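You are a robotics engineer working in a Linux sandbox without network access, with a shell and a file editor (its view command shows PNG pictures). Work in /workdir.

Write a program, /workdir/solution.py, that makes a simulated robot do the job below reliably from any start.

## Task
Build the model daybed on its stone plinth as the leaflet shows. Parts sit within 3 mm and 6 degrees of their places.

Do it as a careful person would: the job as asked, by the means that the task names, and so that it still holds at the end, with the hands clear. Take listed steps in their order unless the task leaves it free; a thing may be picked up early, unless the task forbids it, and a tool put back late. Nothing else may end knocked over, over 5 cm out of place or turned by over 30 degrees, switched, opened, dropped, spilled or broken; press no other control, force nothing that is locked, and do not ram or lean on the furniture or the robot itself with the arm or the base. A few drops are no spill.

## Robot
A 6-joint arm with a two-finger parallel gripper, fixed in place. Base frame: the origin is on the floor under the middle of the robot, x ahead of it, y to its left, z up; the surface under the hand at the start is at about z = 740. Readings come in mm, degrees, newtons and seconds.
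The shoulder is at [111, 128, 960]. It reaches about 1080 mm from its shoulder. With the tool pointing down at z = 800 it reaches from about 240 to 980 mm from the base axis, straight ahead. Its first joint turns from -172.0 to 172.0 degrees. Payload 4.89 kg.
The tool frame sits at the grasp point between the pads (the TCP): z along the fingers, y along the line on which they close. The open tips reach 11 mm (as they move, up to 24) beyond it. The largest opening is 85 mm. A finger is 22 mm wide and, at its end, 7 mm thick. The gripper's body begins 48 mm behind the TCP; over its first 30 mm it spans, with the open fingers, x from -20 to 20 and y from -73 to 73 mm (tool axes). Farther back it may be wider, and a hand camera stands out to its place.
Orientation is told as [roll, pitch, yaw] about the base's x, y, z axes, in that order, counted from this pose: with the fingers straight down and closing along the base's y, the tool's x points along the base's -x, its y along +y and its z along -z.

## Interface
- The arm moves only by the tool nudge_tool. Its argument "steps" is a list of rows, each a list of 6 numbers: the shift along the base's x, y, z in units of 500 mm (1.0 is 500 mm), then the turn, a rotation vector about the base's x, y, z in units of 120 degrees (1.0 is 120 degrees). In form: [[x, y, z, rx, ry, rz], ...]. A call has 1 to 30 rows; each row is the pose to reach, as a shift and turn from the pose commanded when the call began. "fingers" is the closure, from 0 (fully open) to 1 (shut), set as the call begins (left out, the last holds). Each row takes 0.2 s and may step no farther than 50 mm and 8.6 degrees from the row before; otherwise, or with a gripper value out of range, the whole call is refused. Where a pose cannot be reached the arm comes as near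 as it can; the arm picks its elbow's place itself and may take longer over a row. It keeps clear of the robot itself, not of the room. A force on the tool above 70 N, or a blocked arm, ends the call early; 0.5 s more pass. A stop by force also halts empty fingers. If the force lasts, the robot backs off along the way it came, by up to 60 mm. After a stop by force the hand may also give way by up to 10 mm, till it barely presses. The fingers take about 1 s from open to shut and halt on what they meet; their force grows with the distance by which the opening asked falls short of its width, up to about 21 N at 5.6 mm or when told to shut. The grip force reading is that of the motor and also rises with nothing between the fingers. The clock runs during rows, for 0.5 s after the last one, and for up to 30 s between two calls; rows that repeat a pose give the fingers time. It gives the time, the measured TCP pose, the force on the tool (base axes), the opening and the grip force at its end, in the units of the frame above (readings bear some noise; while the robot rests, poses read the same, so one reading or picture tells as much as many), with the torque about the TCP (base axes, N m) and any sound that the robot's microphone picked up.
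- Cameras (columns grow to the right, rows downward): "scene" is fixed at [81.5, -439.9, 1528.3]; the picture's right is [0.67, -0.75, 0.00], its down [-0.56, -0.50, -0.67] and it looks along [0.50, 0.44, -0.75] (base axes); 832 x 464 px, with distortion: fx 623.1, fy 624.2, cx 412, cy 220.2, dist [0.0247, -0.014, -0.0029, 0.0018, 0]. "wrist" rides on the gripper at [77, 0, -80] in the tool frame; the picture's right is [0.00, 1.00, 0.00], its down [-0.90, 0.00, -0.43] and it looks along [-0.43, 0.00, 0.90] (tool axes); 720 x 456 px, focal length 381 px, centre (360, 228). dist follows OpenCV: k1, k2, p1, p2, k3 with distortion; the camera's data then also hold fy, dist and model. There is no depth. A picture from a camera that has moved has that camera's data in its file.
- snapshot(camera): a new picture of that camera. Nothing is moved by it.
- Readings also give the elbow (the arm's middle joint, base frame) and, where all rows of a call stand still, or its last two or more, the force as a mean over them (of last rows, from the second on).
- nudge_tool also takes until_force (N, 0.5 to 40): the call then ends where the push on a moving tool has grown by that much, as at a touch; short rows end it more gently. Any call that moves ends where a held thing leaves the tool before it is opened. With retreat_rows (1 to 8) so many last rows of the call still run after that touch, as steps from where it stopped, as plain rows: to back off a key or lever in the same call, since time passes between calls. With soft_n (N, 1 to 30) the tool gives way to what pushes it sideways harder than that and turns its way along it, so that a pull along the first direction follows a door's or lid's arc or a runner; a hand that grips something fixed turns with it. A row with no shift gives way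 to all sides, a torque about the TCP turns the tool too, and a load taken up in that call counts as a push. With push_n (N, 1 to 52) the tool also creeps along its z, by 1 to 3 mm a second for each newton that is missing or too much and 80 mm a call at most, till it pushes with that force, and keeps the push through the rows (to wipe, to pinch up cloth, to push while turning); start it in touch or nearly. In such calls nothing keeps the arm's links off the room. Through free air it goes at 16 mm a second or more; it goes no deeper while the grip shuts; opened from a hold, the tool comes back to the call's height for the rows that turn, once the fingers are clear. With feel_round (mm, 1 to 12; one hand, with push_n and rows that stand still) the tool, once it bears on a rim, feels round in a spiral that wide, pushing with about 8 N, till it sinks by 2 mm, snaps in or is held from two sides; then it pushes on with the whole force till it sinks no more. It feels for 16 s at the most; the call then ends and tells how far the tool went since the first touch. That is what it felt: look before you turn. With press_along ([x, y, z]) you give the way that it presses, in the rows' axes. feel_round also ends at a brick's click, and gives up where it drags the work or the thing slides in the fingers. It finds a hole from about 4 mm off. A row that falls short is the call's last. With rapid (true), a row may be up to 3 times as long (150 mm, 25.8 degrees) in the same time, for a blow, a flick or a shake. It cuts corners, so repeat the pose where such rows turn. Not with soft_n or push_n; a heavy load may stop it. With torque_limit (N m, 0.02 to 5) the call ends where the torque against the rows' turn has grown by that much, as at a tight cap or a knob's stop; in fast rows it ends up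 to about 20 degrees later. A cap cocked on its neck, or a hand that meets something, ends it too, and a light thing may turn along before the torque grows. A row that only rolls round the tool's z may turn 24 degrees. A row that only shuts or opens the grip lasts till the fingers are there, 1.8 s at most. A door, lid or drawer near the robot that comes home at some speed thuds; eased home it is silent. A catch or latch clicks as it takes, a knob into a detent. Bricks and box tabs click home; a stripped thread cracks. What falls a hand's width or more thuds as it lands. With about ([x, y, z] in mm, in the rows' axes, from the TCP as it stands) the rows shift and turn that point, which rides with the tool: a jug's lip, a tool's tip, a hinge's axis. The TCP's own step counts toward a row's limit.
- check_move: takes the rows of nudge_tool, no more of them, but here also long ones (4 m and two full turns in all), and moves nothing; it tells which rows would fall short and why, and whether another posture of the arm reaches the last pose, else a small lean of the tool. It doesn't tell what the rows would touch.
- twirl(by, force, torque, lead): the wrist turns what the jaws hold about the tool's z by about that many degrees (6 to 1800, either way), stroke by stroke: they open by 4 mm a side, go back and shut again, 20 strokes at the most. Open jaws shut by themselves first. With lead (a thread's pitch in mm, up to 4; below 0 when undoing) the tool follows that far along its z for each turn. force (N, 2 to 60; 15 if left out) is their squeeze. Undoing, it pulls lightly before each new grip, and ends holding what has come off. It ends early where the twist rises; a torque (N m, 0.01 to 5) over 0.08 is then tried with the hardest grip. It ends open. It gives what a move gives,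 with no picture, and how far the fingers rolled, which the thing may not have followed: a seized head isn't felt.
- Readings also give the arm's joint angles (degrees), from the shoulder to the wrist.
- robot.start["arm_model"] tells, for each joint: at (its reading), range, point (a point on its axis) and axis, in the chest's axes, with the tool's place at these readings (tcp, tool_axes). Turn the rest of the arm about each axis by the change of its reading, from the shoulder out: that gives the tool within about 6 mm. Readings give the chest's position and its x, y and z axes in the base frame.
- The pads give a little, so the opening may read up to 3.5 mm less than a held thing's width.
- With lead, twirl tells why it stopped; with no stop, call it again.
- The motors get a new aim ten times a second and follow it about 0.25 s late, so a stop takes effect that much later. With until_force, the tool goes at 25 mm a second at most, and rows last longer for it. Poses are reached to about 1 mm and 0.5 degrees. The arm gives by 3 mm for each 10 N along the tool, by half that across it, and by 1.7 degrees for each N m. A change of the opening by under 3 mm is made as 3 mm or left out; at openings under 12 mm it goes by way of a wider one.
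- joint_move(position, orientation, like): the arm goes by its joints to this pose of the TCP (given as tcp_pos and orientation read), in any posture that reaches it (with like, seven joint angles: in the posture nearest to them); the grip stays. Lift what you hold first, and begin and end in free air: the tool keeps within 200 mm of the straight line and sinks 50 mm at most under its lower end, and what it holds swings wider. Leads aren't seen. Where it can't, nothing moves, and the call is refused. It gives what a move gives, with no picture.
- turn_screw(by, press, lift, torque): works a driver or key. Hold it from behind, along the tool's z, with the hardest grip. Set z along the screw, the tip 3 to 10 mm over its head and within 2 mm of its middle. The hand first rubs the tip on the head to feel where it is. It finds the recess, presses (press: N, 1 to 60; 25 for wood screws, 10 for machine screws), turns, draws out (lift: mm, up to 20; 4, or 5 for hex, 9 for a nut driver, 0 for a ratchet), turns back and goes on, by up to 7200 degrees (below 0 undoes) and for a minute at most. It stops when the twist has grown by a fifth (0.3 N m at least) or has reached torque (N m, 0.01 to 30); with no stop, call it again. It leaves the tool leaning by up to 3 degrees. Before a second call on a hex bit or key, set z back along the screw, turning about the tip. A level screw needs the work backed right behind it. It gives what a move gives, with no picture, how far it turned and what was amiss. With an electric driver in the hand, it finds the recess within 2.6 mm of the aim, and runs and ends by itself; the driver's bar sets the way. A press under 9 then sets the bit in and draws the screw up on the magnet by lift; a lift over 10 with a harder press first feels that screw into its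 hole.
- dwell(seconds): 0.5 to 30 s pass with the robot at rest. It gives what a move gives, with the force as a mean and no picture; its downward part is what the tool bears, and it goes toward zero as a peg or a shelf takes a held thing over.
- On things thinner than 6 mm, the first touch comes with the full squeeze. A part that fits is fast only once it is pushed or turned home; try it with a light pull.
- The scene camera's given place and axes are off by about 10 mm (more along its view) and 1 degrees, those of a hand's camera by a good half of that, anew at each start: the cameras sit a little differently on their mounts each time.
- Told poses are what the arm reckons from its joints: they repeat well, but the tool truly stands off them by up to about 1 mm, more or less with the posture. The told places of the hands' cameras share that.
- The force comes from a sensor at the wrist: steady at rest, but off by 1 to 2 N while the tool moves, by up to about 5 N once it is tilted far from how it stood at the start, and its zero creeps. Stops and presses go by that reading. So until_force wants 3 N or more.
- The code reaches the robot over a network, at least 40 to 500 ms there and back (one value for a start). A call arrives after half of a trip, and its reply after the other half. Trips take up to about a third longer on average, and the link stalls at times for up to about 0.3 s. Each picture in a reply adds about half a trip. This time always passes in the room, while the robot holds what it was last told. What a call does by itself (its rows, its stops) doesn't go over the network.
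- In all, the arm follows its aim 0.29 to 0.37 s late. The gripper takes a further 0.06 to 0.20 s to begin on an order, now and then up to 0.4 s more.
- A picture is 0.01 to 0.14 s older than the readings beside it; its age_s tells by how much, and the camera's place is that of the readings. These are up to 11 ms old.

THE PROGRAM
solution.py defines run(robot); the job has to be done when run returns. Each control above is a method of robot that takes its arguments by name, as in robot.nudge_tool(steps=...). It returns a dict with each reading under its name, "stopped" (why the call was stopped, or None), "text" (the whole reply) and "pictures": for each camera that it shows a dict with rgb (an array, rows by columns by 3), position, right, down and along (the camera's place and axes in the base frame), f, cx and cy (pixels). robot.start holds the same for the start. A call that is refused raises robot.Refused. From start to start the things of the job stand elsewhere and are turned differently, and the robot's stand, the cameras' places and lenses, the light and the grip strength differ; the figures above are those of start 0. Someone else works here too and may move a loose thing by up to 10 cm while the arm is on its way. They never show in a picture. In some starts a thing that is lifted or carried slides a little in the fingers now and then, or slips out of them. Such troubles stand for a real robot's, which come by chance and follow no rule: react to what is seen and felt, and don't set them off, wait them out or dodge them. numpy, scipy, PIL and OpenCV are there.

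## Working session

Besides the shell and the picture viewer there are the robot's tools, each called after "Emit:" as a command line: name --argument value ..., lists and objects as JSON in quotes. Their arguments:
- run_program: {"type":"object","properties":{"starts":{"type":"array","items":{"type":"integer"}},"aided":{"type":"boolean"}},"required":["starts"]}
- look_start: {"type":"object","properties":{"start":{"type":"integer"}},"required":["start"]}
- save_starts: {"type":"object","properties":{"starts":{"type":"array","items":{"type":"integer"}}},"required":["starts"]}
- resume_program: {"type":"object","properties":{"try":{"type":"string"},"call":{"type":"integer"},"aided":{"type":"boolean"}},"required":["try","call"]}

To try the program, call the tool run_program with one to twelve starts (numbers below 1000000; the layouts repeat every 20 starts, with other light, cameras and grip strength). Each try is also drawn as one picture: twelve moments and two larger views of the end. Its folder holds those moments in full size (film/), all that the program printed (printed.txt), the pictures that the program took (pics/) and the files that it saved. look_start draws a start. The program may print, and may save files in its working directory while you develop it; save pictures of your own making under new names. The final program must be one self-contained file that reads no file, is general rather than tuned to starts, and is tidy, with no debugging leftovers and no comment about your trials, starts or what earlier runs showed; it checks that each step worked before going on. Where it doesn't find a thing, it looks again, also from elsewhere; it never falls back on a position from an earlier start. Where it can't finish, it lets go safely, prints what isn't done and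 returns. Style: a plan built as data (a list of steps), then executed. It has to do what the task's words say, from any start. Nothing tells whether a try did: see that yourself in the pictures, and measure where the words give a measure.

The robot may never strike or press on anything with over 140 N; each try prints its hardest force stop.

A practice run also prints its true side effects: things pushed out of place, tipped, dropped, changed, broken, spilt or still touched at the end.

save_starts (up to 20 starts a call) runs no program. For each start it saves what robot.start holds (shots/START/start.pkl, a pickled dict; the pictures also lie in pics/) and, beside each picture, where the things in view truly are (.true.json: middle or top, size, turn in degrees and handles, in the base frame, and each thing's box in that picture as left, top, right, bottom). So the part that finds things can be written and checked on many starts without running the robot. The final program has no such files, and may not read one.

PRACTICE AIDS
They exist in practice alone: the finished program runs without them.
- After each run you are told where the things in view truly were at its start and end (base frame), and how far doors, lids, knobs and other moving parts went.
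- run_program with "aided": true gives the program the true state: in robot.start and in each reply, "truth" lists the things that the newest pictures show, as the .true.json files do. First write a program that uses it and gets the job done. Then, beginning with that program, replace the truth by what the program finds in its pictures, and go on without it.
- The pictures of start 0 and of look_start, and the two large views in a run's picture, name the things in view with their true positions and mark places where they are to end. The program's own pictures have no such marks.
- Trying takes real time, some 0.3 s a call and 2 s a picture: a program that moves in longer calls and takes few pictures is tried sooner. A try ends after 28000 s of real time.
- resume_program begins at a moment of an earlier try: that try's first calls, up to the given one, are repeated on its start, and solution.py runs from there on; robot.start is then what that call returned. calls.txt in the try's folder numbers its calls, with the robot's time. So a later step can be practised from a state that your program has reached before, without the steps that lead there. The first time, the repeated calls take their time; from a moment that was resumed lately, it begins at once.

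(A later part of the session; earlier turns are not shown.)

```bash
cd /workdir && cat src/f_find.py
```

```text
# ---------------------------------------------------------------- finding things

# Grades of a pose's likeness, and of what edges alone tell of a part on the model.
SURE, LIKELY, FAINT = 0.7, 0.45, 0.25
TRACED, HINTED = 0.48, 0.32
rating = operator.itemgetter(1)


class Grid:
    """Square cells over a patch of the table."""

    def __init__(self, low, high, cell):
        self.low, self.cell = np.array(low[:2], float), cell
        self.shape = tuple(np.ceil((np.array(high[:2]) - self.low) / cell).astype(int)[::-1] + 1)

    def cells(self, points):
        """Rows and columns of points; those outside go to the border."""
        return tuple(np.clip((points[..., i] - self.low[i]) / self.cell + 0.5, 0, self.shape[1 - i] - 1)
                     .astype(np.intp) for i in (1, 0))

    def points(self, rows, columns, z=TABLE):
        return np.stack(np.broadcast_arrays(self.low[0] + columns * self.cell,
                                            self.low[1] + rows * self.cell, z), axis=-1)

    def warp(self, view, image, z):
        """What a view shows at each cell, were it at this height."""
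        T = inverse(view.place)
        K = np.array([[view.f, 0, view.centre[0]], [0, view.f, view.centre[1]], [0, 0, 1]])
        H = K @ np.c_[T[:3, :2] * self.cell, carry(T, np.r_[self.low, z])]
        return cv2.warpPerspective(image, H, self.shape[::-1], flags=cv2.INTER_LINEAR | cv2.WARP_INVERSE_MAP)

    def relief(self, solids):
        """The height of the solids' tops in each cell."""
        heights = np.full(self.shape, TABLE, np.float32)
        for solid, T in solids:
            for piece in solid.pieces:
                corners = carry(T, piece.corners)
                (r0, r1), (c0, c1) = self.cells(np.array([corners.min(0), corners.max(0)]))
                normals = piece.normals @ T[:3, :3].T
                offsets = piece.offsets + normals @ T[:3, 3] + 0.4 * self.cell * np.hypot(*normals[:, :2].T)
                up = np.where(np.abs(normals[:, 2]) < 1e-4, 1e-4, normals[:, 2])
                z = (offsets - self.points(*np.mgrid[r0:r1 + 1, c0:c1 + 1], 0) @ normals.T) / up
                top = np.minimum(z[..., up > 0].min(-1), corners[:, 2].max())
                patch = heights[r0:r1 + 1, c0:c1 + 1]
                np.maximum(patch, np.where(top >= z[..., up < 0].max(-1), top, TABLE), out=patch)
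        return heights


def around(centre, radius, cell):
    return Grid(centre[:2] - radius, centre[:2] + radius, cell)


def disc(radius):
    """A round kernel; the radius is in cells."""
    n = int(radius)
    return (np.hypot(*np.mgrid[-n:n + 1, -n:n + 1]) <= radius + 0.3).astype(np.uint8)


class Relief:
    """The heights of what stands on a patch of the table."""

    def __init__(self, grid, solids):
        self.grid, self.layers = grid, {0: grid.relief(solids)}

    def layer(self, margin):
        if margin not in self.layers:
            self.layers[margin] = cv2.dilate(self.layers[0], disc(margin / self.grid.cell))
        return self.layers[margin]

    def over(self, points, margin):
        """How high points are over all that stands within a margin of them."""
        return points[..., 2] - self.layer(margin)[self.grid.cells(points)]

    def headroom(self, poses, points, margin):
        """The least such height, for a body of points at each of some poses."""
        poses = np.asarray(poses, np.float32)
        return self.over(points @ poses[:, :3, :3].transpose(0, 2, 1) + poses[:, None, :3, 3], margin).min(1)

    def tightness(self, T, points):
        """The cost of bringing a body straight down to a pose; infinite if it would touch."""
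        world = carry(T, points)
        return next((cost for margin, cost in ((6, 0), (3, 0.4), (1.2, 1.2))
                     if self.over(world, margin).min() > 1.0), np.inf)


def spot_plinth(view):
    """The pose of the largest patch of stone in a view, and whether it has the plinth's size."""
    grid = Grid((-200, -900), (1000, 700), 2.5)
    stone = grid.warp(view, view.colours[..., 2] * view.free, TABLE + 14) > 0.5
    stone = cv2.morphologyEx(stone.astype(np.uint8), cv2.MORPH_OPEN, np.ones((5, 5), np.uint8))
    count, labels, stats, _ = cv2.connectedComponentsWithStats(stone)
    found = []
    for label in range(1, count):
        points = grid.points(*np.nonzero(labels == label))[:, :2].astype(np.float32)
        (x, y), size, angle = cv2.minAreaRect(points)
        share = stats[label, cv2.CC_STAT_AREA] * grid.cell ** 2 / (260 * 140)
        if share > 0.15 and max(size) < 310 and min(size) < 190 and 250 < np.hypot(x, y) < 950:
            whole = abs(max(size) - 262) < 22 and abs(min(size) - 142) < 18
            found.append((share, pose((x, y, TABLE), turn(Z, angle + 90 * (size[1] > size[0]))), whole))
    return max(found, key=lambda f: f[0])[1:] if found else (None, False)


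def by_veins(plinth, views):
    """The plinth's pose, turned so that x points to its more veined half."""
    grid, veins = Grid((-50, -55), (50, 55), 1.0), 0.0
    points = carry(plinth, grid.points(*np.indices(grid.shape), 16)).reshape(-1, 3)
    for view in views:
        uv = view.project(points)[0]
        shade = np.log(ndimage.map_coordinates(view.smooth[..., 0], uv.T[::-1], order=1) + 5).reshape(grid.shape)
        shown = ndimage.minimum_filter(view.shows(uv).reshape(grid.shape), 15)
        veins = veins + shown * (ndimage.gaussian_filter(shade, 1) - ndimage.gaussian_filter(shade, 3))
    behind, ahead = (half.mean() for half in np.array_split(np.abs(veins), 2, axis=1))
    if DEBUG: print('veins', round(ahead / behind, 2))  #DBG
    return plinth @ pose(R=turn(Z, 180 * (behind > ahead)))


class Hull:
    """Where a set of views shows red or yellow that no known thing accounts for."""

    def __init__(self, views, known):
        self.views = views
        self.images = [np.dstack([v.colours[..., :2], v.free]) * v.free[..., None] for v in views]
        for solid, T in known:
            self.explain(solid, T)

    def explain(self, solid, T):
        for view, image in zip(self.views, self.images):
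            view.blot(image, solid.pieces, T, 2)

    def slice(self, grid, z, fewest=2):
        """Red and yellow at a height: near 1 where all views agree."""
        total = sum(grid.warp(view, image, z) for view, image in zip(self.views, self.images))
        return (total[..., :2] / np.maximum(total[..., 2:], fewest - 0.1)) ** 3


def outline_kernels(solid, R, cell):
    """For each colour, a kernel that answers to the solid's outline as seen from above."""
    grid = around(np.zeros(2), cell * np.ceil((solid.radius + 10) / cell), cell / 2)
    T = resting(solid, R, (0, 0))
    channels = CHANNEL[solid.colours]
    masks = {c: grid.relief([(Solid([p for p, k in zip(solid.pieces, channels) if k == c]), T)]) > TABLE + 1
             for c in set(channels)}
    whole = np.any(list(masks.values()), axis=0).astype(np.uint8)
    ring = cv2.dilate(whole, disc(7 / grid.cell)) - cv2.dilate(whole, disc(1.5 / grid.cell))
    return {c: np.float32(mask / whole.sum() - 0.7 * ring / ring.sum()) for c, mask in masks.items()}


def guesses(kind, hull, grid, allowed):
    """Rough poses of a kind's parts, the likeliest first, grouped by the place that they account for."""
    solid, peaks = kind.solid, []
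    for R in kind.rests:
        z = TABLE + min(0.7 * np.ptp(solid.corners @ R[2]), 30)
        colours = np.maximum(hull.slice(grid, z), hull.slice(grid, z + 9)) * allowed[..., None]
        kernels = outline_kernels(solid, R, grid.cell)
        size = len(next(iter(kernels.values())))
        reach = np.hypot(*np.ptp(solid.corners @ R[:2].T, axis=0)) / 2
        yaws = np.linspace(0, 180, int(np.pi * reach / 5) + 1, endpoint=False)
        best, best_yaw = np.zeros(grid.shape, np.float32), np.zeros(grid.shape)
        for yaw in yaws:
            M = cv2.getRotationMatrix2D((size // 2,) * 2, -yaw, 1)
            score = 0
            for channel, kernel in kernels.items():
                kernel = cv2.blur(cv2.warpAffine(kernel, M, (size, size)), (2, 2))[::2, ::2] * 4
                score = score + cv2.filter2D(colours[..., channel], -1, kernel, borderType=cv2.BORDER_CONSTANT)
            best_yaw[score > best] = yaw
            best = np.maximum(best, score)
        for row, column in np.argwhere((best > 0.25) & (best >= cv2.dilate(best, disc(4)))):
            peaks.append((best[row, column], grid.points(row, column), best_yaw[row, column], R))
    groups = []
    for score, place, yaw, R in sorted(peaks, key=lambda peak: -peak[0]):
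        group = next((g for g in groups if np.linalg.norm(g[1] - place) < 18), None)
        if group is None:
            groups.append(group := (score, place, []))
        for T in (resting(solid, turn(Z, yaw + flip) @ R, place) for flip in (0, 180)):
            if score > 0.6 * group[0] and not any(same_pose(kind, T, other, 14, 12) for other in group[2]):
                group[2].append(T)
    return [poses for _, _, poses in groups]


def same_pose(kind, A, B, distance, angle):
    middle = pose(kind.solid.middle)
    return any(np.all(np.less(apart(A @ middle, twin @ middle), (distance, angle))) for twin in kind.twins(B))


def best_views(solid, T, views, count=5):
    """Views that show a solid well, from directions as different as may be."""
    points = carry(T, solid.corners)
    middle = carry(T, solid.middle)
    rated = []
    for view in views:
        sight = view.place[:3, 3] - middle
        shown = view.shows(view.project(points)[0]).mean()
        if shown > 0.3:
            rated.append((shown ** 2 / np.linalg.norm(sight), unit(sight), view))
    chosen = []
    while rated and len(chosen) < count:
        chosen.append(max(rated, key=lambda r: r[0] * min([0.6] + [np.linalg.norm(r[1] - c[1]) for c in chosen])))
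        rated = [r for r in rated if r is not chosen[-1]]
    return [view for _, _, view in chosen]


def near_by(solid, T, solids, reach=50):
    """Those of the solids that come near one."""
    points = carry(T, solid.skin(10.0))
    return [(other, place) for other, place in solids
            if other.distance(carry(inverse(place), points)).min() < reach]


@functools.cache
def filling(solid):
    """Points spread through a solid."""
    points = np.mgrid[tuple(map(slice, solid.low + 1.5, solid.high, [3] * 3))].reshape(3, -1).T
    points = points[solid.distance(points) < 0]
    return points[np.random.default_rng(0).permutation(len(points))[:400]]


def overlap(solid, T, solids):
    """The share of a solid that would be inside others."""
    points = carry(T, filling(solid))
    return sum((other.distance(carry(inverse(place), points)) < -1).mean() for other, place in solids)


def oddness(solid, T, solids):
    """What counts against a pose: that it is sunk in the table or in other things, or hangs in the air."""
    points = carry(T, solid.skin(4.0))
    over_table = points[:, 2].min() - TABLE
    gap = min([over_table] + [other.distance(carry(inverse(place), points)).min() for other, place in solids])
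    return 0.4 * ramp(-over_table, 2.5, 8) + 0.4 * ramp(overlap(solid, T, solids), 0.15, 0.3) + 0.15 * ramp(gap, 3, 8)


def tumbles(kind, T, solids):
    """Poses in which a part lies on what is under it, about where a pose has it, rolled round its length.

    Upholstery looks the same upside down, so it is only rolled as far as its side.
    """
    solid, place = kind.solid, carry(T, kind.solid.middle)
    relief = Relief(around(place, solid.radius + 10, 2.0), solids)
    lying = turn(Y, 90 * solid.lengthwise[2])
    rolls = range(0, 360, 20) if solid.colours[0] == WOOD else range(-80, 81, 20)
    for flipped, roll in itertools.product(kind.flips(T), rolls):
        lain = resting(solid, turn(Z, bearing(flipped[:3, :3] @ solid.lengthwise)) @ turn(X, roll) @ lying, place)
        yield shifted(lain, -np.percentile(relief.over(carry(lain, solid.skin(4.0)), 0), 2) * Z)


def pin_down(kind, poses, views, solids, thorough=False):
    """The best of some rough poses after fitting, and its likeness. Its tilt is kept if that will do."""
    solid = kind.solid
    views, others = best_views(solid, poses[0], views), near_by(solid, poses[0], solids)
    if len(views) < 2:
        return poses[0], 0.0

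    def rated(T, prior, reaches):
        T = fit(alone(solid), T, views, prior, reaches, others)
        doubt = 0.04 * (prior is FREE) + kind.soft * np.interp(slope(T[:3, 2]), (0, 3, 40, 90), (0, 0.1, 0.12, 0.3))
        return T, likeness(alone(solid), T, views, others) - doubt - oddness(solid, T, others)

    def likeliest(starts):
        return sorted((rated(T, UNTILTED, COARSE) for T in starts), key=rating, reverse=True)

    kept = likeliest(poses)
    tried = [rated(kept[0][0], UNTILTED, (2, 2)), rated(poses[0], FREE, FINE)]
    if tried[0][1] > 0.12:
        tried += [rated(T, FREE, (8, 6) + FINE) for T, _ in kept[:3]]
    best, middle = max(tried, key=rating), pose(solid.middle)
    if thorough and 0.05 < best[1] < SURE:
        kept = likeliest([T @ pose(by * solid.lengthwise) for T, _ in kept[:4] for by in both(9)]
                         + list(tumbles(kind, best[0], others)))
        best = max(best, rated(kept[0][0], UNTILTED, FINE), *(rated(T, FREE, (8, 6) + FINE) for T, _ in kept[:6]),
                   key=rating)
        for axis, angle in itertools.product(np.eye(3), both(22)):
            if FAINT < best[1] < SURE:
                T = best[0] @ middle @ pose(R=turn(axis, angle)) @ inverse(middle)
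                best = max(best, rated(T, FREE, COARSE + FINE), key=rating)
    if solid.radius > 90 and FAINT < best[1] < 0.9:
        best = max(best, *(rated(best[0] @ pose(by * solid.lengthwise), UNTILTED, (6,) + FINE)
                           for by in mirrored(*range(8, 73 if thorough else 25, 8))), key=rating)
    return best


def clear_likeness(kind):
    """The likeness above which a pose is in no doubt."""
    return 0.55 if kind.soft else SURE


def search(kind, count, hull, grid, allowed, solids, rivals=()):
    """Up to so many parts of a kind, as poses with their likeness. The `rivals` are such poses known before."""
    found, groups, clear = [], guesses(kind, hull, grid, allowed)[:count + 3], clear_likeness(kind)
    for poses in groups:
        found.append(pin_down(kind, poses, hull.views, solids))
        if DEBUG: print('   ', kind.name, len(poses), carry(found[-1][0], kind.solid.middle).round(), round(slope(found[-1][0][:3, 2])), round(found[-1][1], 2))  #DBG
        if sum(score > SURE for _, score in found) >= count:
            break
    for index in sorted(range(len(found)), key=lambda i: -found[i][1])[:count + 1]:
        if found[index][1] < clear and sum(score > clear for _, score in found) < count:
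            found[index] = pin_down(kind, [found[index][0], *groups[index]], hull.views, solids, True)
            if DEBUG: print('     thorough', carry(found[index][0], kind.solid.middle).round(), round(slope(found[index][0][:3, 2])), round(found[index][1], 2))  #DBG
    chosen = []
    for T, score in sorted([*rivals, *(pair for pair in found if pair[1] > LIKELY)], key=rating, reverse=True):
        taken = [(kind.solid, other) for other, _ in chosen] + [s for s in solids if s[0].colours[0] != PLAIN]
        if overlap(kind.solid, T, taken) < 0.2:
            chosen.append((T, score))
    return chosen[:count]


def stray_edges(views, known, grid, heights):
    """By direction, height and cell: how clearly (0 to 255) the views show an edge that is no known thing's."""
    fine = Grid(grid.low, grid.low + (np.array(grid.shape[::-1]) - 1) * grid.cell, grid.cell / 2)
    field = np.zeros((8, len(heights), *grid.shape), np.float32)
    for view in views:
        free, edges = view.free.astype(np.float32), group_edges(known, np.eye(4), view, (), 0.0)
        for uv, normal in zip(edges.uv, edges.normal) if edges else ():
            run = 2 * np.array([-normal[1], normal[0]])
            cv2.line(free, *(np.round(8 * (uv + s * run)).astype(int) for s in (-1, 1)), 0, 3, shift=3)
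        for level, z in enumerate(heights):
            image = fine.warp(view, view.smooth, z)
            gx, gy = (cv2.Sobel(image, -1, *order, scale=0.25) for order in ((1, 0), (0, 1)))
            cosine, sine, power = ((a * b).sum(2) for a, b in ((gx - gy, gx + gy), (2 * gx, gy), (gx, gx)))
            power += (gy * gy).sum(2) + 1e-3
            clear = ramp(np.sqrt(power) / (np.linalg.norm(image, axis=2) + 40), 0.04, 0.14) * fine.warp(view, free, z)
            for k in range(8):
                along_it = ramp(-(cosine * np.cos(k * np.pi / 4) + sine * np.sin(k * np.pi / 4)) / power, 0.65, 0.9)
                field[k, level] += cv2.dilate(np.float32(clear * along_it), np.ones((2, 2)))[::2, ::2]
    return (field * 255 / len(views)).astype(np.uint8)


def upper_edges(solid, R, count=48):
    """Points, told from its middle, and directions of those edges of a solid so turned that show from above."""
    points, tangents, rounded, _ = solid.edge_samples()
    shown = sum(~solid.hits(points, (1000 * Z + 250 * heading(a)) @ R).any(0) for a in range(45, 360, 90))
    upper = (shown >= 3) & (np.abs(tangents @ R[2]) < 0.7)
    index = np.flatnonzero(upper & ~rounded if (upper & ~rounded).sum() > count / 2 else upper)
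    index = index[np.linspace(0, len(index) - 1, count).astype(int)]
    return (points[index] - solid.middle) @ R.T, tangents[index] @ R.T


def comb(kind, views, known, plinth):
    """The likeliest pose of a part that has fallen on the model, where only its edges tell, and its likeness."""
    solid, corners, cells = kind.solid, carry(plinth, PLINTH.corners), np.array([4.0, 2.0, 2.0])
    margin = np.ceil(np.array([20, solid.radius, solid.radius]) / cells).astype(int)
    grid = Grid(corners.min(0) - solid.radius - 10, corners.max(0) + solid.radius + 10, cells[1])
    top = max(carry(T, other.corners)[:, 2].max() for other, T in known)
    heights = np.arange(TABLE, top + 45, cells[0])
    field, peaks = stray_edges(views, known, grid, heights), []
    for rest, tip in itertools.product(kind.rests, mirrored(0, 14, 28) if kind.soft else mirrored(0, 10)):
        R = turn(Y, tip) @ rest
        points, tangents = upper_edges(solid, R)
        for yaw in np.linspace(0, 360, int(np.pi * solid.radius / 2), endpoint=False):
            S = turn(Z, yaw)
            firsts = margin + np.clip(np.round((points @ S.T)[:, ::-1] / cells).astype(int), -margin, margin)
            score = np.zeros(field.shape[1:] - 2 * margin, np.uint16)
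            for k, first in zip(np.round(bearing(S @ tangents.T) / 22.5).astype(int) % 8, firsts):
                score += field[k][tuple(map(slice, first, first + score.shape))]
            level, row, column = np.unravel_index(score.argmax(), score.shape) + margin
            T = pose(grid.points(row, column, heights[level]), S @ R) @ pose(-solid.middle)
            peaks.append((score.max() / len(points) / 255, T))
    tried = []
    for score, T in sorted(peaks, key=lambda peak: -peak[0]):
        if len(tried) < 12 and not any(same_pose(kind, T, other, 5, 6) for other, _, _ in tried):
            fitted = fit(alone(solid), T, views, FREE, (5, 4) + FINE, known)
            score = (score + likeness(alone(solid), fitted, views, known)) / 2 - oddness(solid, fitted, known)
            tried.append((T, fitted, score))
            if DEBUG: print('     comb', round(score, 2), carry(T, solid.middle).round(), round(bearing(T[:3, 0])), round(slope(T[:3, 2])), round(tried[-1][2], 2))  #DBG
    return max(tried, key=lambda row: row[2])[1:]


def locate_bench(views, centre):
    """The bench's pose, by a rail that stands in its holder; None if no holders bear one out."""
    hull, grid = Hull(views, []), around(centre, 520, 3.0)
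    everywhere, group = np.ones(grid.shape, bool), [(solid, np.eye(4)) for solid in HOLDERS]
    best = 0.35, None
    for name, places in RACKED.items():
        kind = KINDS[name]
        for T, _ in search(replace(kind, rests=kind.rests[:1]), kind.count + 1, hull, grid, everywhere, []):
            for place, flip in itertools.product(places, (0, 180)):
                bench = pose((*T[:2, 3], TABLE + place[2, 3]), turn(Z, bearing(T[:3, 0]) + flip)) @ inverse(place)
                if (centre - bench[:3, 3]) @ bench[:3, 1] < -100:
                    bench = fit(group, bench, views, SLIDING, (5,) + FINE)
                    best = max(best, (likeness(group, bench, views), bench), key=lambda pair: pair[0])
                    if DEBUG: print('bench', name, bench[:3, 3].round(), round(likeness(group, bench, views), 2))  #DBG
        if best[0] > SURE:
            break
    return best[1]


def find_leaflets(views, bench):
    """The leaflets at the back of the bench, by their pale lower edges."""
    corners = carry(bench, BENCH)
    grid = Grid(corners.min(0) - 200, corners.max(0) + 200, 3.0)
    seen = sum(grid.warp(v, np.dstack([v.colours[..., 3] * v.free, v.free]), TABLE + 2) for v in views)
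    pale = (seen[..., 0] + 0.05) / (seen[..., 1] + 0.1)
    edge, side = np.linspace(-204, 204, 24), np.linspace(6, 60, 8)
    inner, outer = (np.array([(x, -5 * s, 0) for x in edge]
                             + [(k * (210 + 6 * s), y, 0) for k in (-1, 1) for y in side]) for s in (-1, 1))
    found = []
    for xs in (np.arange(-200, 200, 4), np.arange(600, 850, 4)):
        places = carry(bench, np.array([(x, y, 0) for x in xs for y in np.arange(-20, 120, 4)]))
        rated = []
        for yaw in range(-20, 21, 2):
            R = bench[:3, :3] @ turn(Z, yaw)
            score = (pale[grid.cells(places[:, None] + inner @ R.T)]
                     - pale[grid.cells(places[:, None] + outer @ R.T)]).mean(1)
            rated.append((score.max(), pose(places[score.argmax()], R)))
        score, T = max(rated, key=lambda pair: pair[0])
        if DEBUG: print('leaflet', round(score, 2), carry(inverse(bench), T[:3, 3]).round(), round(bearing((inverse(bench) @ T)[:3, 0])))  #DBG
        if score > 0.12:
            found.append((LEAFLET, T))
    return found


DEBUG = False  #DBG
```

```bash
cd /workdir && cat src/g_room.py src/i_plan.py; cat src/d_vision.py
```

```text
# ---------------------------------------------------------------- the room

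@dataclass(eq=False)
class Thing:
    """A part of the kit, where it is believed to be, and the step that has built it in."""
    kind: Kind
    pose: np.ndarray
    built: object = None

    @property
    def placed(self):
        return self.kind.solid, self.pose

    @property
    def middle(self):
        return carry(self.pose, self.kind.solid.middle)


class Room:
    """What is known of the bench and all that stands on it."""

    def __init__(self, plinth):
        self.plinth, self.bench = plinth, None
        self.holders, self.clutter, self.things = [], [], []

    def solids(self, *without):
        return ([(PLINTH, self.plinth)] * (self.plinth is not None) + self.holders + self.clutter
                + [thing.placed for thing in self.things if thing not in without])

    def loose(self, kind=None):
        return [thing for thing in self.things if not thing.built and kind in (None, thing.kind)]

    def missing(self, kind):
        return kind.count - sum(thing.kind is kind for thing in self.things)

    def open_steps(self, plan):
        return [step for step in plan if not any(thing.built is step for thing in self.things)]

    def seat_of(self, step):
        """Where a step's part belongs; for one that goes into the seat frame, by where that has come to lie."""
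        frames = [t for t in self.things if t.built and t.built is not step and t.kind.solid is FRAME and step.depth]
        return (frames[0].pose @ inverse(frames[0].built.seat) if frames else self.plinth) @ step.seat

    def in_place(self, step, T, tolerance=2.0):
        """Is a pose near enough to a step's seat? No part can lie lower than that, whatever it seems."""
        seat = step.kind.nearest(self.seat_of(step), T)
        T = shifted(T, np.clip(seat[2, 3] - T[2, 3], 0, 3) * Z)
        return same_pose(step.kind, T, seat, tolerance, 8) and abs(step_between(seat, T)[5]) < np.radians(2 * tolerance)

    def engaged(self, step, T):
        """Must a part that seems to be at this pose be in its seat? Just beside it, a firm one stands higher."""
        seat, middle = self.seat_of(step), step.kind.solid.middle
        return step.firm and same_pose(step.kind, T, seat, 11, 14) and (carry(T, middle) - carry(seat, middle))[2] < 2.5

    def settled(self, kind, T):
        """A pose that all but stands in a holder or rests on the table, brought to that height."""
        for place in RACKED.get(kind.name, ()):
            if same_pose(kind, T, self.bench @ place, 6, 3):
                return pose((*T[:2, 3], TABLE + place[2, 3]), turn(Z, bearing(T[:3, 0])))
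        gap = carry(T, kind.solid.corners)[:, 2].min() - TABLE
        return shifted(T, -gap * Z) if gap < 1.6 and np.abs(T[2, :3]).max() > 0.999 else T

    def on_plinth(self, thing):
        return bool(near_by(*thing.placed, [(PLINTH_SPACE, self.plinth)], 3))

    def least_likeness(self, thing):
        """Less will do for a soft part, and on the model, where a part is seen against its own colour."""
        return FAINT if thing.kind.soft or self.on_plinth(thing) else LIKELY

    def move_model(self, plinth):
        for thing in self.things:
            if thing.built:
                thing.pose = plinth @ inverse(self.plinth) @ thing.pose
        self.plinth = plinth

    def chart(self, *without):
        return Relief(Grid((-300, -1200), (1300, 900), 4.0), self.solids(*without))

    def close_up(self, point, *without):
        return Relief(around(point, 270, 1.0), self.solids(*without))

    def on_bench(self, points):
        local = carry(inverse(self.bench), points)
        return ((local >= BENCH.min(0)) & (local <= BENCH.max(0)))[..., :2].all(-1)

    def free_places(self, thing, R, count=4):
        """Poses of a thing so turned, in each heading that fits, on a few roomy spots of the table within reach."""
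        solid, chart = thing.kind.solid, self.chart(thing)
        points = chart.grid.points(*np.indices(chart.grid.shape))
        clearance = ndimage.distance_transform_edt((chart.layer(0) < TABLE + 1) & self.on_bench(points))
        spots = points[::3, ::3][clearance[::3, ::3] > 5]
        reach = np.hypot(spots[:, 0], spots[:, 1])
        poses = [resting(solid, turn(Z, yaw) @ R, (0, 0)) for yaw in range(0, 360, 30)]
        room = np.array([clearance[chart.grid.cells(spots[:, None] + carry(T, solid.skin(20.0)))].min(1)
                         for T in poses]) * chart.grid.cell
        merit = room.clip(0, 70).mean(0) - np.abs(reach - 620) / 12 - np.linalg.norm(spots - thing.middle, axis=1) / 60
        merit[(reach < 380) | (reach > 880) | (np.abs(bearing(spots.T)) > 76) | (room.max(0) < 20)] = -np.inf
        places = []
        for _ in range(count):
            if np.isfinite(merit).any():
                best = merit.argmax()
                places += [shifted(T, spots[best] * (1, 1, 0)) for T, gap in zip(poses, room[:, best]) if gap > 12]
                merit[np.linalg.norm(spots - spots[best], axis=1) < 70] = -np.inf
        return places


def route(arm, chart, goal, body, hub, anyhow):
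    """Poses that take a body up, across and down to a goal that is known to be free, as clear of all as may be.

    Where it is tight, the way bends toward the hub. If it must be gone `anyhow`, the least faulty one will do.
    """
    start, best = arm.aim, (np.inf, None)

    def raised(T, height, inward):
        return shifted(T, max(height - T[2, 3], 0) * Z + inward * unit((hub - T)[:3, 3] * (1, 1, 0)))

    def rise(T, via):
        """Straight up for the first bit, so that the hand is free before it moves aside."""
        return [T, shifted(T, min(via[2, 3] - T[2, 3], 30) * Z), via]

    low = min(start[2, 3], goal[2, 3])
    options = itertools.product(low + np.array([0, 40, 80, 130, 190, 260, 340]), *[(0, 70, 160)] * 2)
    for height, out, back in sorted(options, key=lambda o: o[0] + o[1] + o[2]):
        cost = (height - low + out + back) / 100
        if cost >= best[0]:
            break
        up, down = rise(start, raised(start, height, out)), rise(goal, raised(goal, height, back))[::-1]
        if not (anyhow or arm.kin.reaches(np.array(up[1:] + down), chart, 0).all()):
            continue
        up, down = ([T for a, b in zip(leg, leg[1:]) if apart(a, b)[0] > 1 for T in straight(a, b)]
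                    for leg in (up, down))
        first, last = raised(start, height, out), raised(goal, height, back)
        path = up + up[-1:] + arm.swing(first, last) + [last] * bool(down) + down
        poses = np.array(path)
        faults = (~arm.kin.reaches(poses, chart, 0)).sum()
        if anyhow or not faults:
            over_goal = np.abs(poses - goal)[:, :2].max((1, 2)) < 1e-3
            faults += ((chart.headroom(poses, body, 0) < 2) & ~over_goal).sum()
            cost += 0.6 * (chart.headroom(poses, body, 16) < 16).sum() + 20 * faults
            if cost < best[0] and (anyhow or not faults):
                best = cost, path
    return best[1]


# ---------------------------------------------------------------- the plan

@dataclass(eq=False)
class Step:
    """One part to put in. Its place is in the plinth's frame, with y toward the daybed's back.

    It slides in over its last `depth` mm. Where the fingers can't follow it all the way, it is let
    go from one of the heights in `drops` and then pressed home. A `firm` part has no play. It counts
    as in if it comes to bear less than `slack` above its place. To pass a tall neighbour, it comes
    down by a `detour` along y. A pad is `tucked` in end first, and may then be slid `aside` along y
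    till it meets the frame.
    """
    name: str
    place: tuple
    yaw: float = 0.0
    depth: float = 0.0
    drops: tuple = (0.0,)
    firm: bool = False
    slack: float = 4.5
    detour: float = 0.0
    tucked: bool = False
    aside: float = 0.0

    @property
    def kind(self):
        return KINDS[self.name]

    @property
    def seat(self):
        return pose(self.place, turn(Z, self.yaw))


# The aprons are set outward on their pins, so that they clear one another's shoulders.
PLAN = [
    *(Step('leg', (x, y, 6), depth=10, firm=True) for x, y in PINS),
    *(Step('short apron', (x, 0, 34), yaw=90, depth=21, firm=True) for x in both(PIN_X + 0.4)),
    *(Step('long apron', (0, y, 34), depth=17, firm=True, slack=2.5) for y in both(PIN_Y + 0.6)),
    Step('seat frame', (0, 0, 56), depth=11, firm=True, slack=2.5),
    Step('yellow pad', (0, -19.3, 64), depth=4, slack=1.5, tucked=True, aside=-2.0),
    Step('red pad', (0, 18.6, 64), depth=12, drops=(5.8,), slack=1.5, tucked=True),
    *(Step('bolster', (x, 0, 76), yaw=90, slack=9) for x in both(86)),
    Step('low table', (0, 0, 76), yaw=90, slack=9),
    *(Step('cushion', (x, 0, 76), slack=9) for x in both(50)),
    Step('backrest', (0, 47, 58), depth=10, firm=True, slack=6),
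    *(Step('armrest', (x, -5, 58), yaw=90, depth=10, drops=(0, 5.5), firm=True, slack=3, detour=-4)
      for x in both(106)),
]

# Looks at the plinth that calibrate the camera: turn from its bearing, elevation, distance.
CALIBRATION = [(-100, 65, 270), (-60, 85, 250), (0, 50, 290), (20, 88, 240), (90, 60, 270), (120, 85, 250)]
# Sets of close looks at a point, used in turn: turn from its bearing, elevation.
CLOSE_LOOKS = [((-70, 76), (0, 86), (70, 76), (0, 58)), ((-100, 70), (-35, 60), (35, 86), (95, 66)),
               ((-60, 62), (-20, 86), (40, 60), (110, 76))]
# Places on the bench to look at in a survey, with the elevation to look from.
SURVEY = ([(x, -370, 85) for x in range(-330, 331, 165)] + [(x, -220, 85) for x in range(330, -331, -165)]
          + [(-330, 60, 75)] + [(x, -70, 85) for x in range(-330, 331, 165)] + [(330, 60, 75)])


# ---------------------------------------------------------------- the hand's shape

def tip_reach(gap):
    """How far the finger tips stand beyond the TCP at an opening."""
    return np.sqrt(57.5 ** 2 - (gap / 2 - 5.5) ** 2) - 33.0


@functools.cache
def finger_pieces(gap):
    h, e = gap / 2, tip_reach(gap)
    knuckle = (np.interp(gap, (0, 25, 55, 85), (48, 57, 58, 59.5)),
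               np.interp(gap, (0, 25, 55, 85), (-61.5, -66.6, -75, -84)))

    def link(side, a, b, radius, half):
        ends = [p for end in (a, b) for p in circle(radius, *end, sides=6)]
        return Piece([(x, side * y, z) for x in both(half) for y, z in ends], PLAIN)

    pieces = []
    for side in (-1, 1):
        pieces += [box(both(11), (side * h, side * (h + 7)), (e - 38, e), colour=PLAIN),
                   box(both(9), (side * (h + 7), side * (h + 13.5)), (e - 40, e - 5), colour=PLAIN),
                   link(side, (h + 8, e - 45), (h + 24, e - 49), 7.5, 15),
                   link(side, (h + 24, e - 49), knuckle, 7.5, 15),
                   link(side, (h + 8, e - 45), (13, -80), 7.0, 19.5)]
    return pieces


BODY = Solid([stack((oblong(22, 24), -46), (oblong(22, 44), -83), (oblong(35, 44), -96)),
              stack((circle(51), -96), (circle(51), -290)),
              box((60, 106), both(21), (-116, -70)), box((-56, 70), both(18), (-122, -78))])


@functools.cache
def hand_skin(gap, spacing=2.0):
    """Points on the hand in the tool frame, closest at the finger tips."""
    pieces = finger_pieces(gap)
    tips, links = pieces[:2] + pieces[5:7], pieces[2:5] + pieces[7:]
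    return np.vstack([Solid(tips).skin(spacing), Solid(links).skin(spacing + 4),
                      BODY.skin(spacing + 8)]).astype(np.float32)


# ---------------------------------------------------------------- pictures

MOUNT = pose((77, 0, -80), turn(Z, 90) @ turn(X, -25.46))


def chroma(rgb):
    smooth = cv2.GaussianBlur(rgb.astype(np.float32), (0, 0), 0.8) + 4
    log = np.log(smooth)
    return log[..., 0] - log[..., 1], log[..., 1] - log[..., 2], smooth[..., 0]


def table_chroma(rgb):
    """The table's tint in a picture: it stands for the camera's colour cast."""
    a, b, red = chroma(rgb)
    like = (a > 0.08) & (a < 0.42) & (b > 0.18) & (b < 0.5) & (b > 0.85 * a) & (red > 60)
    return (np.median(a[like]), np.median(b[like])) if like.sum() > 2000 else (0.22, 0.32)


def ramp(value, low, high):
    return np.clip((value - low) / (high - low), 0, 1)


class Camera:
    """What is known of the hand camera: its true seat relative to the told one, and its tint."""

    def __init__(self, tint):
        self.seat, self.tint = np.eye(4), tint


class View:
    """A picture with its place, sorted into the colours of the kit."""

    distrust = 0.5  # of an outline that has its own colour beyond it

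    def __init__(self, picture, camera, gap):
        axes = np.array([picture['right'], picture['down'], picture['along']]).T
        self.told = pose(picture['position'], Rotation.from_matrix(axes).as_matrix())
        self.camera, self.gap, self.rgb = camera, gap, picture['rgb']
        self.f = picture['f']
        self.centre = np.array([picture['cx'], picture['cy']]) - 0.5
        self.size = np.array(self.rgb.shape[1::-1])
        self.smooth = cv2.GaussianBlur(self.rgb.astype(np.float32), (0, 0), 0.6)
        a, b, red = chroma(self.rgb)
        a, b = a - camera.tint[0], b - camera.tint[1]
        self.colours = cv2.merge([
            ramp(a - 0.6 * b, 0.09, 0.2) * ramp(a, -0.02, 0.05),
            ramp(0.6 * b - a, 0.14, 0.24) * ramp(b, 0.08, 0.16),
            ramp(-a, 0.12, 0.18) * ramp(0.6 * b - a, 0.02, 0.06) * ramp(-b, 0, 0.1) * ramp(red, 25, 40),
            ramp(-a, 0.06, 0.11) * ramp(-b, 0.14, 0.2)])
        self.mask_hand()

    @property
    def place(self):
        return self.told @ self.camera.seat

    @property
    def tool(self):
        return self.told @ inverse(MOUNT)

    def crowded(self):
        """This view, for a thing that is seen against others of its colour."""
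        view = copy.copy(self)
        view.distrust = 0.0
        return view

    def project(self, points):
        T = self.place
        local = (points - T[:3, 3]) @ T[:3, :3]
        depth = np.maximum(local[:, 2], 1.0)
        return local[:, :2] / depth[:, None] * self.f + self.centre, local[:, 2]

    def blot(self, image, pieces, T, margin):
        """Zeroes the image where the pieces show, and a margin (px) around."""
        for piece in pieces:
            uv, depth = self.project(carry(T, piece.corners))
            if depth.min() > 5:
                outline = cv2.convexHull(np.round(np.clip(uv, -3000, 3000) * 8).astype(np.int32))
                cv2.fillConvexPoly(image, outline, 0, shift=3)
                cv2.polylines(image, [outline], True, 0, 2 * margin, shift=3)

    def mask_hand(self):
        free = np.pad(np.ones(self.size[::-1] - 6, np.uint8), 3)
        self.blot(free, finger_pieces(round(self.gap)), self.tool, 5)
        self.free = free > 0

    def shows(self, uv):
        u, v = np.clip(np.round(uv), 0, self.size - 1).astype(int).T
        return self.free[v, u]


# ---------------------------------------------------------------- fitting models to pictures

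CHANNEL = np.array([0, 0, 1, 2, -1])


@dataclass
class Edges:
    """The edge samples of a solid that a view shows; the normals of an outline point outward."""
    points: np.ndarray
    uv: np.ndarray
    normal: np.ndarray
    outline: np.ndarray
    rim: np.ndarray
    channel: np.ndarray


def seen_edges(solid, T, view, others=(), pitch=2.5):
    eye = view.place[:3, 3]
    local_eye = carry(inverse(T), eye)
    points, tangents, rounded, rims = solid.edge_samples()
    stride = max(1, int(pitch * np.linalg.norm(local_eye - solid.middle) / view.f / solid.spacing))
    index = np.arange(0, len(points), stride)
    uv, depth = view.project(carry(T, points[index]))
    index = index[view.shows(uv) & (depth > 20)]
    across = np.cross(tangents[index], unit(local_eye - points[index]))
    index = index[np.linalg.norm(across, axis=1) > 0.3]
    if len(index) < 4:
        return None
    index = index[~solid.hits(points[index], local_eye).any(0)]
    for other, place in others:
        if len(index):
            back = inverse(place)
            index = index[~other.hits(carry(back @ T, points[index]), carry(back, eye)).any(0)]
    if len(index) < 4:
        return None
    p = points[index]
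    across = unit(np.cross(tangents[index], local_eye - p))
    ahead, behind = (solid.hits(p + s * across, local_eye, through=True) for s in (0.25, -0.25))
    outline = (ahead.any(0) != behind.any(0)) & ~rims[index]
    across[ahead.any(0) & outline] *= -1
    channel = CHANNEL[solid.colours[(ahead | behind).argmax(0)]]
    world = carry(T, p)
    uv = view.project(world)[0]
    run = unit(view.project(carry(T, p + 0.2 * tangents[index]))[0] - uv)
    normal = np.c_[-run[:, 1], run[:, 0]]
    normal *= np.sign(((view.project(carry(T, p + 0.2 * across))[0] - uv) * normal).sum(1))[:, None]
    keep = outline | ~rounded[index]
    return Edges(world[keep], uv[keep], normal[keep], outline[keep], rims[index][keep], channel[keep])


def profiles(image, edges, steps):
    grid = (edges.uv[:, None] + steps[None, :, None] * edges.normal[:, None]).astype(np.float32)
    return cv2.remap(image, grid[..., 0], grid[..., 1], cv2.INTER_LINEAR,
                     borderMode=cv2.BORDER_REPLICATE)


def match_edges(edges, view, reach):
    """How far along its normal each sample finds an edge in the picture, and how clear that is."""
    pace = 0.5 if reach < 6 else 1.0
    pad = int(2 / pace)
    n = int(np.ceil(reach / pace))
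    steps = np.arange(-n - pad, n + pad + 1) * pace
    rows = np.arange(len(edges.uv))
    shade = profiles(view.smooth, edges, steps)
    k = int(1 / pace)
    change = np.linalg.norm(shade[:, 2 * k:] - shade[:, :-2 * k], axis=2)
    change = change[:, pad - k - 1:change.shape[1] - (pad - k - 1)]
    level = np.linalg.norm(shade[:, 2 * pad:] + shade[:, :-2 * pad], axis=2) / 2
    before, here, after = change[:, :-2], change[:, 1:-1], change[:, 2:]
    contrast = here / (level + 40)
    clear = (here >= before) * (here > after) * ramp(contrast, 0.03, 0.14)
    own = profiles(view.colours, edges, steps)[rows, :, np.maximum(edges.channel, 0)]
    inside, outside = own[:, :-2 * pad], own[:, 2 * pad:]
    coloured = (edges.outline & (edges.channel >= 0))[:, None]
    if reach < 6:
        clear *= np.where(coloured, (0.25 + 0.75 * inside) * (1 - view.distrust * outside), 0.6)
    else:
        clear *= np.where(coloured, inside * (1 - outside), 0.3 * edges.rim[:, None])
    steps = steps[pad:-pad]
    best = (clear * (1 + contrast) * np.exp(-(steps / reach) ** 2)).argmax(1)
    a, b, c = before[rows, best], here[rows, best], after[rows, best]
    found = steps[best] + pace * np.clip(0.5 * (a - c) / np.minimum(a - 2 * b + c, -1e-6), -0.5, 0.5)
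    return found, clear[rows, best] * view.shows(edges.uv + found[:, None] * edges.normal)


def pull(edges, view):
    """How each sample's place along its normal changes as its point moves (px per mm)."""
    T = view.place
    local = (edges.points - T[:3, 3]) @ T[:3, :3]
    scaled = edges.normal * view.f / local[:, 2:]
    return np.c_[scaled, -(scaled * local[:, :2]).sum(1) / local[:, 2]] @ T[:3, :3].T


def solve(J, found, weight, scale, prior, wanted):
    """A robust least-squares step; the prior pulls it toward the wanted one."""
    step = np.zeros(J.shape[1])
    for width in (2.0, 1.4, 1.0, 1.0):
        w = weight / (1 + ((found - J @ step) / (width * scale)) ** 2) ** 2
        information = (J * w[:, None]).T @ J
        step = np.linalg.solve(information + prior, J.T @ (w * found) + prior @ wanted)
    return step, information


def stiffness(shift, angle):
    """The prior for spreads along (mm) and about (degrees) the three axes."""
    return np.diag(1 / np.r_[np.ones(3) * shift, np.radians(np.ones(3) * angle)] ** 2)


FREE, UNTILTED = stiffness(15, 20), stiffness(15, (0.01, 0.01, 20))
SLIDING = stiffness((15, 15, 0.3), (0.01, 0.01, 10))
SEATED = stiffness((4, 4, 1), (1, 1, 5))
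COARSE, FINE = (10, 8, 6, 4, 3), (4, 3, 2, 2)


def alone(solid):
    return [(solid, np.eye(4))]


def group_edges(group, T, view, others, pitch=2.5):
    """The edges that a view shows of solids that are fixed to one another."""
    placed = [(solid, T @ local) for solid, local in group]
    found = [seen_edges(*member, view, [*others, *(m for m in placed if m is not member)], pitch)
             for member in placed]
    found = [vars(edges).values() for edges in found if edges is not None and len(edges.uv)]
    return Edges(*map(np.concatenate, zip(*found))) if found else None


def fit(group, T, views, prior, reaches, others=()):
    """Moves a group of solids till their edges lie on those in the views."""
    anchor = T
    for reach in reaches:
        rows = []
        for view in views:
            edges = group_edges(group, T, view, others, max(2.5, 0.6 * reach))
            if edges is not None:
                g = pull(edges, view)
                found, clear = match_edges(edges, view, reach)
                rows.append((np.c_[g, np.cross(edges.points - T[:3, 3], g)], found,
                             clear * min(1, 60 / len(clear))))
        if not rows:
            break
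        J, found, weight = (np.concatenate(column) for column in zip(*rows))
        step, _ = solve(J, found, weight * 3 / reach, 0.45 * reach, prior, step_between(T, anchor))
        T = stepped(T, step)
    return T


def likeness(group, T, views, others=()):
    """How well the views bear out a pose: near 1 if its outline is found all round."""
    found, total = 0.0, 1e-6
    for view in views:
        edges = group_edges(group, T, view, others)
        if edges is not None:
            offset, clear = match_edges(edges, view, 2)
            clear = clear * ramp(-np.abs(offset), -2.0, -0.6)
            outer = edges.outline & (edges.channel >= 0)
            found += clear[outer].sum() + 0.5 * (clear[~outer] / 0.6 - 0.4).sum()
            total += outer.sum() + 0.15 * (~outer).sum()
    return found / total


def refit(group, poses, views, prior, others=()):
    """The likeliest pose near some given ones, and its likeness; a fit near the first one is favoured."""
    tried = [fit(group, poses[0], views, prior, FINE, others)]
    tried += [fit(group, T, views, prior, COARSE + FINE, others) for T in poses]
    scores = np.array([likeness(group, T, views, others) for T in tried])
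    best = np.argmax(scores + 0.03 * (np.arange(len(tried)) == 0))
    return tried[best], scores[best]


def calibrate(camera, views, plinth, reaches):
    """Fits the camera's seat and the plinth's pose together. Returns that pose and the misfit (px)."""
    prior = np.diag(np.r_[np.diag(stiffness(30, (0.3, 0.3, 30))), np.diag(stiffness(10, 2))])
    for reach in reaches:
        rows = []
        for view in views:
            edges = seen_edges(PLINTH, plinth, view)
            if edges is not None:
                C, g = view.place, pull(edges, view)
                own, local = g @ C[:3, :3], carry(inverse(C), edges.points)
                J = np.c_[g, np.cross(edges.points - plinth[:3, 3], g), -own, -np.cross(local, own)]
                rows.append((J, *match_edges(edges, view, reach)))
        J, found, weight = (np.concatenate(column) for column in zip(*rows))
        step, _ = solve(J, found, weight * 2 / reach ** 2, 0.45 * reach, prior, np.zeros(12))
        plinth = stepped(plinth, step[:6])
        camera.seat = camera.seat @ pose(step[6:9], rotation(step[9:]))
        for view in views:
            view.mask_hand()
    return plinth, np.sqrt(np.average((found - J @ step) ** 2, weights=weight + 1e-9))
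```

```bash
cd /workdir && cat w/t45.py; cat w/t46.py; cat w/sub.py; cat src/h_grip.py | sed -n 1,80p
```

```text
import sys; A=sys.argv[1:]; sys.argv=sys.argv[:1]
exec(open('/workdir/w/rv.py').read().split("if __name__")[0])
def quality(things,views):
    out=[]
    for t in things:
        vs=best_views(*t.placed,views)
        if len(vs)>=3:
            T=fit(alone(t.kind.solid),t.pose,vs,UNTILTED,FINE); out.append(likeness(alone(t.kind.solid),T,vs))
    return np.mean(out)
for d in sorted(sum((glob.glob('/workdir/runs/'+a) for a in A),[])):
    name=os.path.basename(d)
    if not os.path.exists(d+'/state.pkl'): continue
    R=Run(name); n0=min(n for n in R.S if R.S[n]['things']); pl=R.S[n0]['plinth']; things=R.things(n0)
    nc=min(n for n in R.S if R.S[n]['plinth'] is not None)
    cal=[R.view(n) for n in range(nc-7,nc)]; sv=[R.view(n) for n in range(nc,n0)]
    s0=R.cam.seat.copy(); q0=quality(things,sv)
    wide=[v for v in sv if v.shows(v.project(carry(pl,PLINTH.corners))[0]).mean()>0.3]
    p2,mis=calibrate(R.cam,cal+wide,pl,(4,3,2,2))
    q1=quality(things,sv)
    print(name,len(wide),len(things),'yaw %.2f %.2f'%(bearing(pl[:3,0]),bearing(p2[:3,0])),'dseat',step_between(s0,R.cam.seat)*(1,1,1,57.3,57.3,57.3),'misfit %.2f quality %.2f -> %.2f'%(mis,q0,q1),flush=True)
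import glob,re,collections
D=collections.defaultdict(collections.Counter)
for f in sorted(glob.glob('/workdir/runs/0[34]*/log.txt')):
    if int(f.split('/')[-2][:3])<36: continue
    key=None
    for l in open(f):
        m=re.search(r'STEP ([a-z ]+) \(.* w(\d+) ',l)
        if m: key=(m.group(1),m.group(2))
        elif 'park' in l: key=None
        if ' took ' in l and key: D[key][float(l.split('gap')[1].split()[0])]+=1
for k,v in D.items(): print(k,sorted(v.items()))
def sub(f,a,b):
    f=f if f.startswith('/') else '/workdir/src/'+f.replace('src/','')
    s=open(f).read()
    if s.count(a)!=1: print('SUB FAILED',f,s.count(a),repr(a[:70])); return
    open(f,'w').write(s.replace(a,b))
# ---------------------------------------------------------------- choosing a grip

HOVER = 60.0
STEEPEST = 62.0


@dataclass(eq=False)
class Grip:
    """The tool's pose in the frame of the part that it holds. In an `edgy` grip the part may swing round."""
    tool: np.ndarray
    width: float
    cost: float
    edgy: bool = False

    def holds(self, gap):
        return gap > 4 if self.edgy else abs(gap + 0.5 - self.width) < 3


@dataclass
class Move:
    """A thing, the grip to take it by and the pose to leave it in; it is let go `drop` above that."""
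    cost: float
    thing: Thing
    grip: Grip
    goal: np.ndarray
    take_gap: float
    leave_gap: float
    drop: float


@functools.cache
def grips_of(kind, rough):
    """The grips, rough or not, in which the pads get a fair hold of a part."""
    solid, grips = kind.solid, []
    centre = solid.skin(3.0).mean(0)
    for pinch in [pinch for pinch in kind.pinches if pinch.rough == rough]:
        axes = turn(X, pinch.roll).T
        closing, (other, up) = axes[pinch.axis], np.delete(axes, pinch.axis, axis=0)
        width = np.ptp(pinch.faces)
        pads = np.array([(x, y, tip_reach(width) - z) for y in both(width / 2 - 1.3)
                         for x in np.arange(-10, 11, 2.0) for z in np.arange(0.5, 30)])
        behind_tips = pads[:, 2] < tip_reach(width) - 2
        fingers = Solid(finger_pieces(round(width + 3))).skin(2.5)
        for lean, side in itertools.product(range(-180, 180, 10), (0, 180)):
            R = turn(closing, lean) @ np.array([np.cross(up, closing), closing, -up]).T @ turn(Z, side)
            for spot, height in itertools.product(pinch.spots, pinch.heights):
                tool = pose(np.mean(pinch.faces) * closing + spot * other + height * up - tip_reach(width) * R[:, 2], R)
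                touching = solid.distance(carry(tool, pads)) < 0
                area, deep = (part.reshape(2, -1).sum(1).min() for part in (touching, touching & behind_tips))
                if area >= 7 and deep >= 2 and solid.distance(carry(tool, fingers)).min() > 0.8:
                    lever = np.linalg.norm(np.cross(carry(tool, pads[touching]).mean(0) - centre, closing))
                    facing = 0.004 * spot * (other @ R[:, 0])
                    grips.append(Grip(tool, width, pinch.cost + 12 / area + lever / 100 - facing))
    return grips


def edgy_grips(thing, relief):
    """Grips on whatever edges a part offers as it lies, where friction will hold them."""
    solid, grips = thing.kind.solid, []
    points = carry(thing.pose, np.vstack([solid.skin(2.0), solid.edge_samples()[0]]))
    yaws = bearing(thing.pose[:3, :3] @ solid.lengthwise) + np.arange(0, 360, 45 if solid.radius < 45 else 90)
    for yaw, lean, roll in itertools.product(yaws, mirrored(0, 20, 40), mirrored(0, 10, 20, 35)):
        R = upright(np.zeros(3), yaw, lean)[:3, :3] @ turn(X, roll)
        local = points @ R
        for x in np.arange(local[:, 0].min(), local[:, 0].max(), 9):
            strip = local[np.abs(local[:, 0] - x) < 11]
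            for tip in strip[:, 2].min() + np.arange(4, min(np.ptp(strip[:, 2]) + 4, 36), 1.5):
                held = strip[strip[:, 2] < tip]
                low, high = held[:, 1].min(), held[:, 1].max()
                tips = np.array([(x + dx, y, tip) for dx in both(11) for y in (low - 7, low, high, high + 7)])
                if relief.over(tips @ R.T, 0).min() < 1 or high - low > 76:
                    break
                inner = held[(held[:, 2] < tip - 1.5) & (np.abs(held[:, 0] - x) < 9.5)]
                a, b = (inner[np.abs(inner[:, 1] - side) < 0.4][:, ::2] for side in (low, high))
                if len(a) and len(b) and high - low > 5:
                    askew = np.degrees(np.arctan2(np.linalg.norm(a[:, None] - b, axis=2).min(), high - low))
                    tool = pose(R @ (x, (low + high) / 2, tip - tip_reach(high - low)), R)
                    bite = tip - max(a[:, 1].min(), b[:, 1].min())
                    cost = askew / 15 + abs(x - local[:, 0].mean()) / 30 + 2 / bite
                    grips += [Grip(inverse(thing.pose) @ tool, high - low, cost, True)] * int(askew < 28)
```

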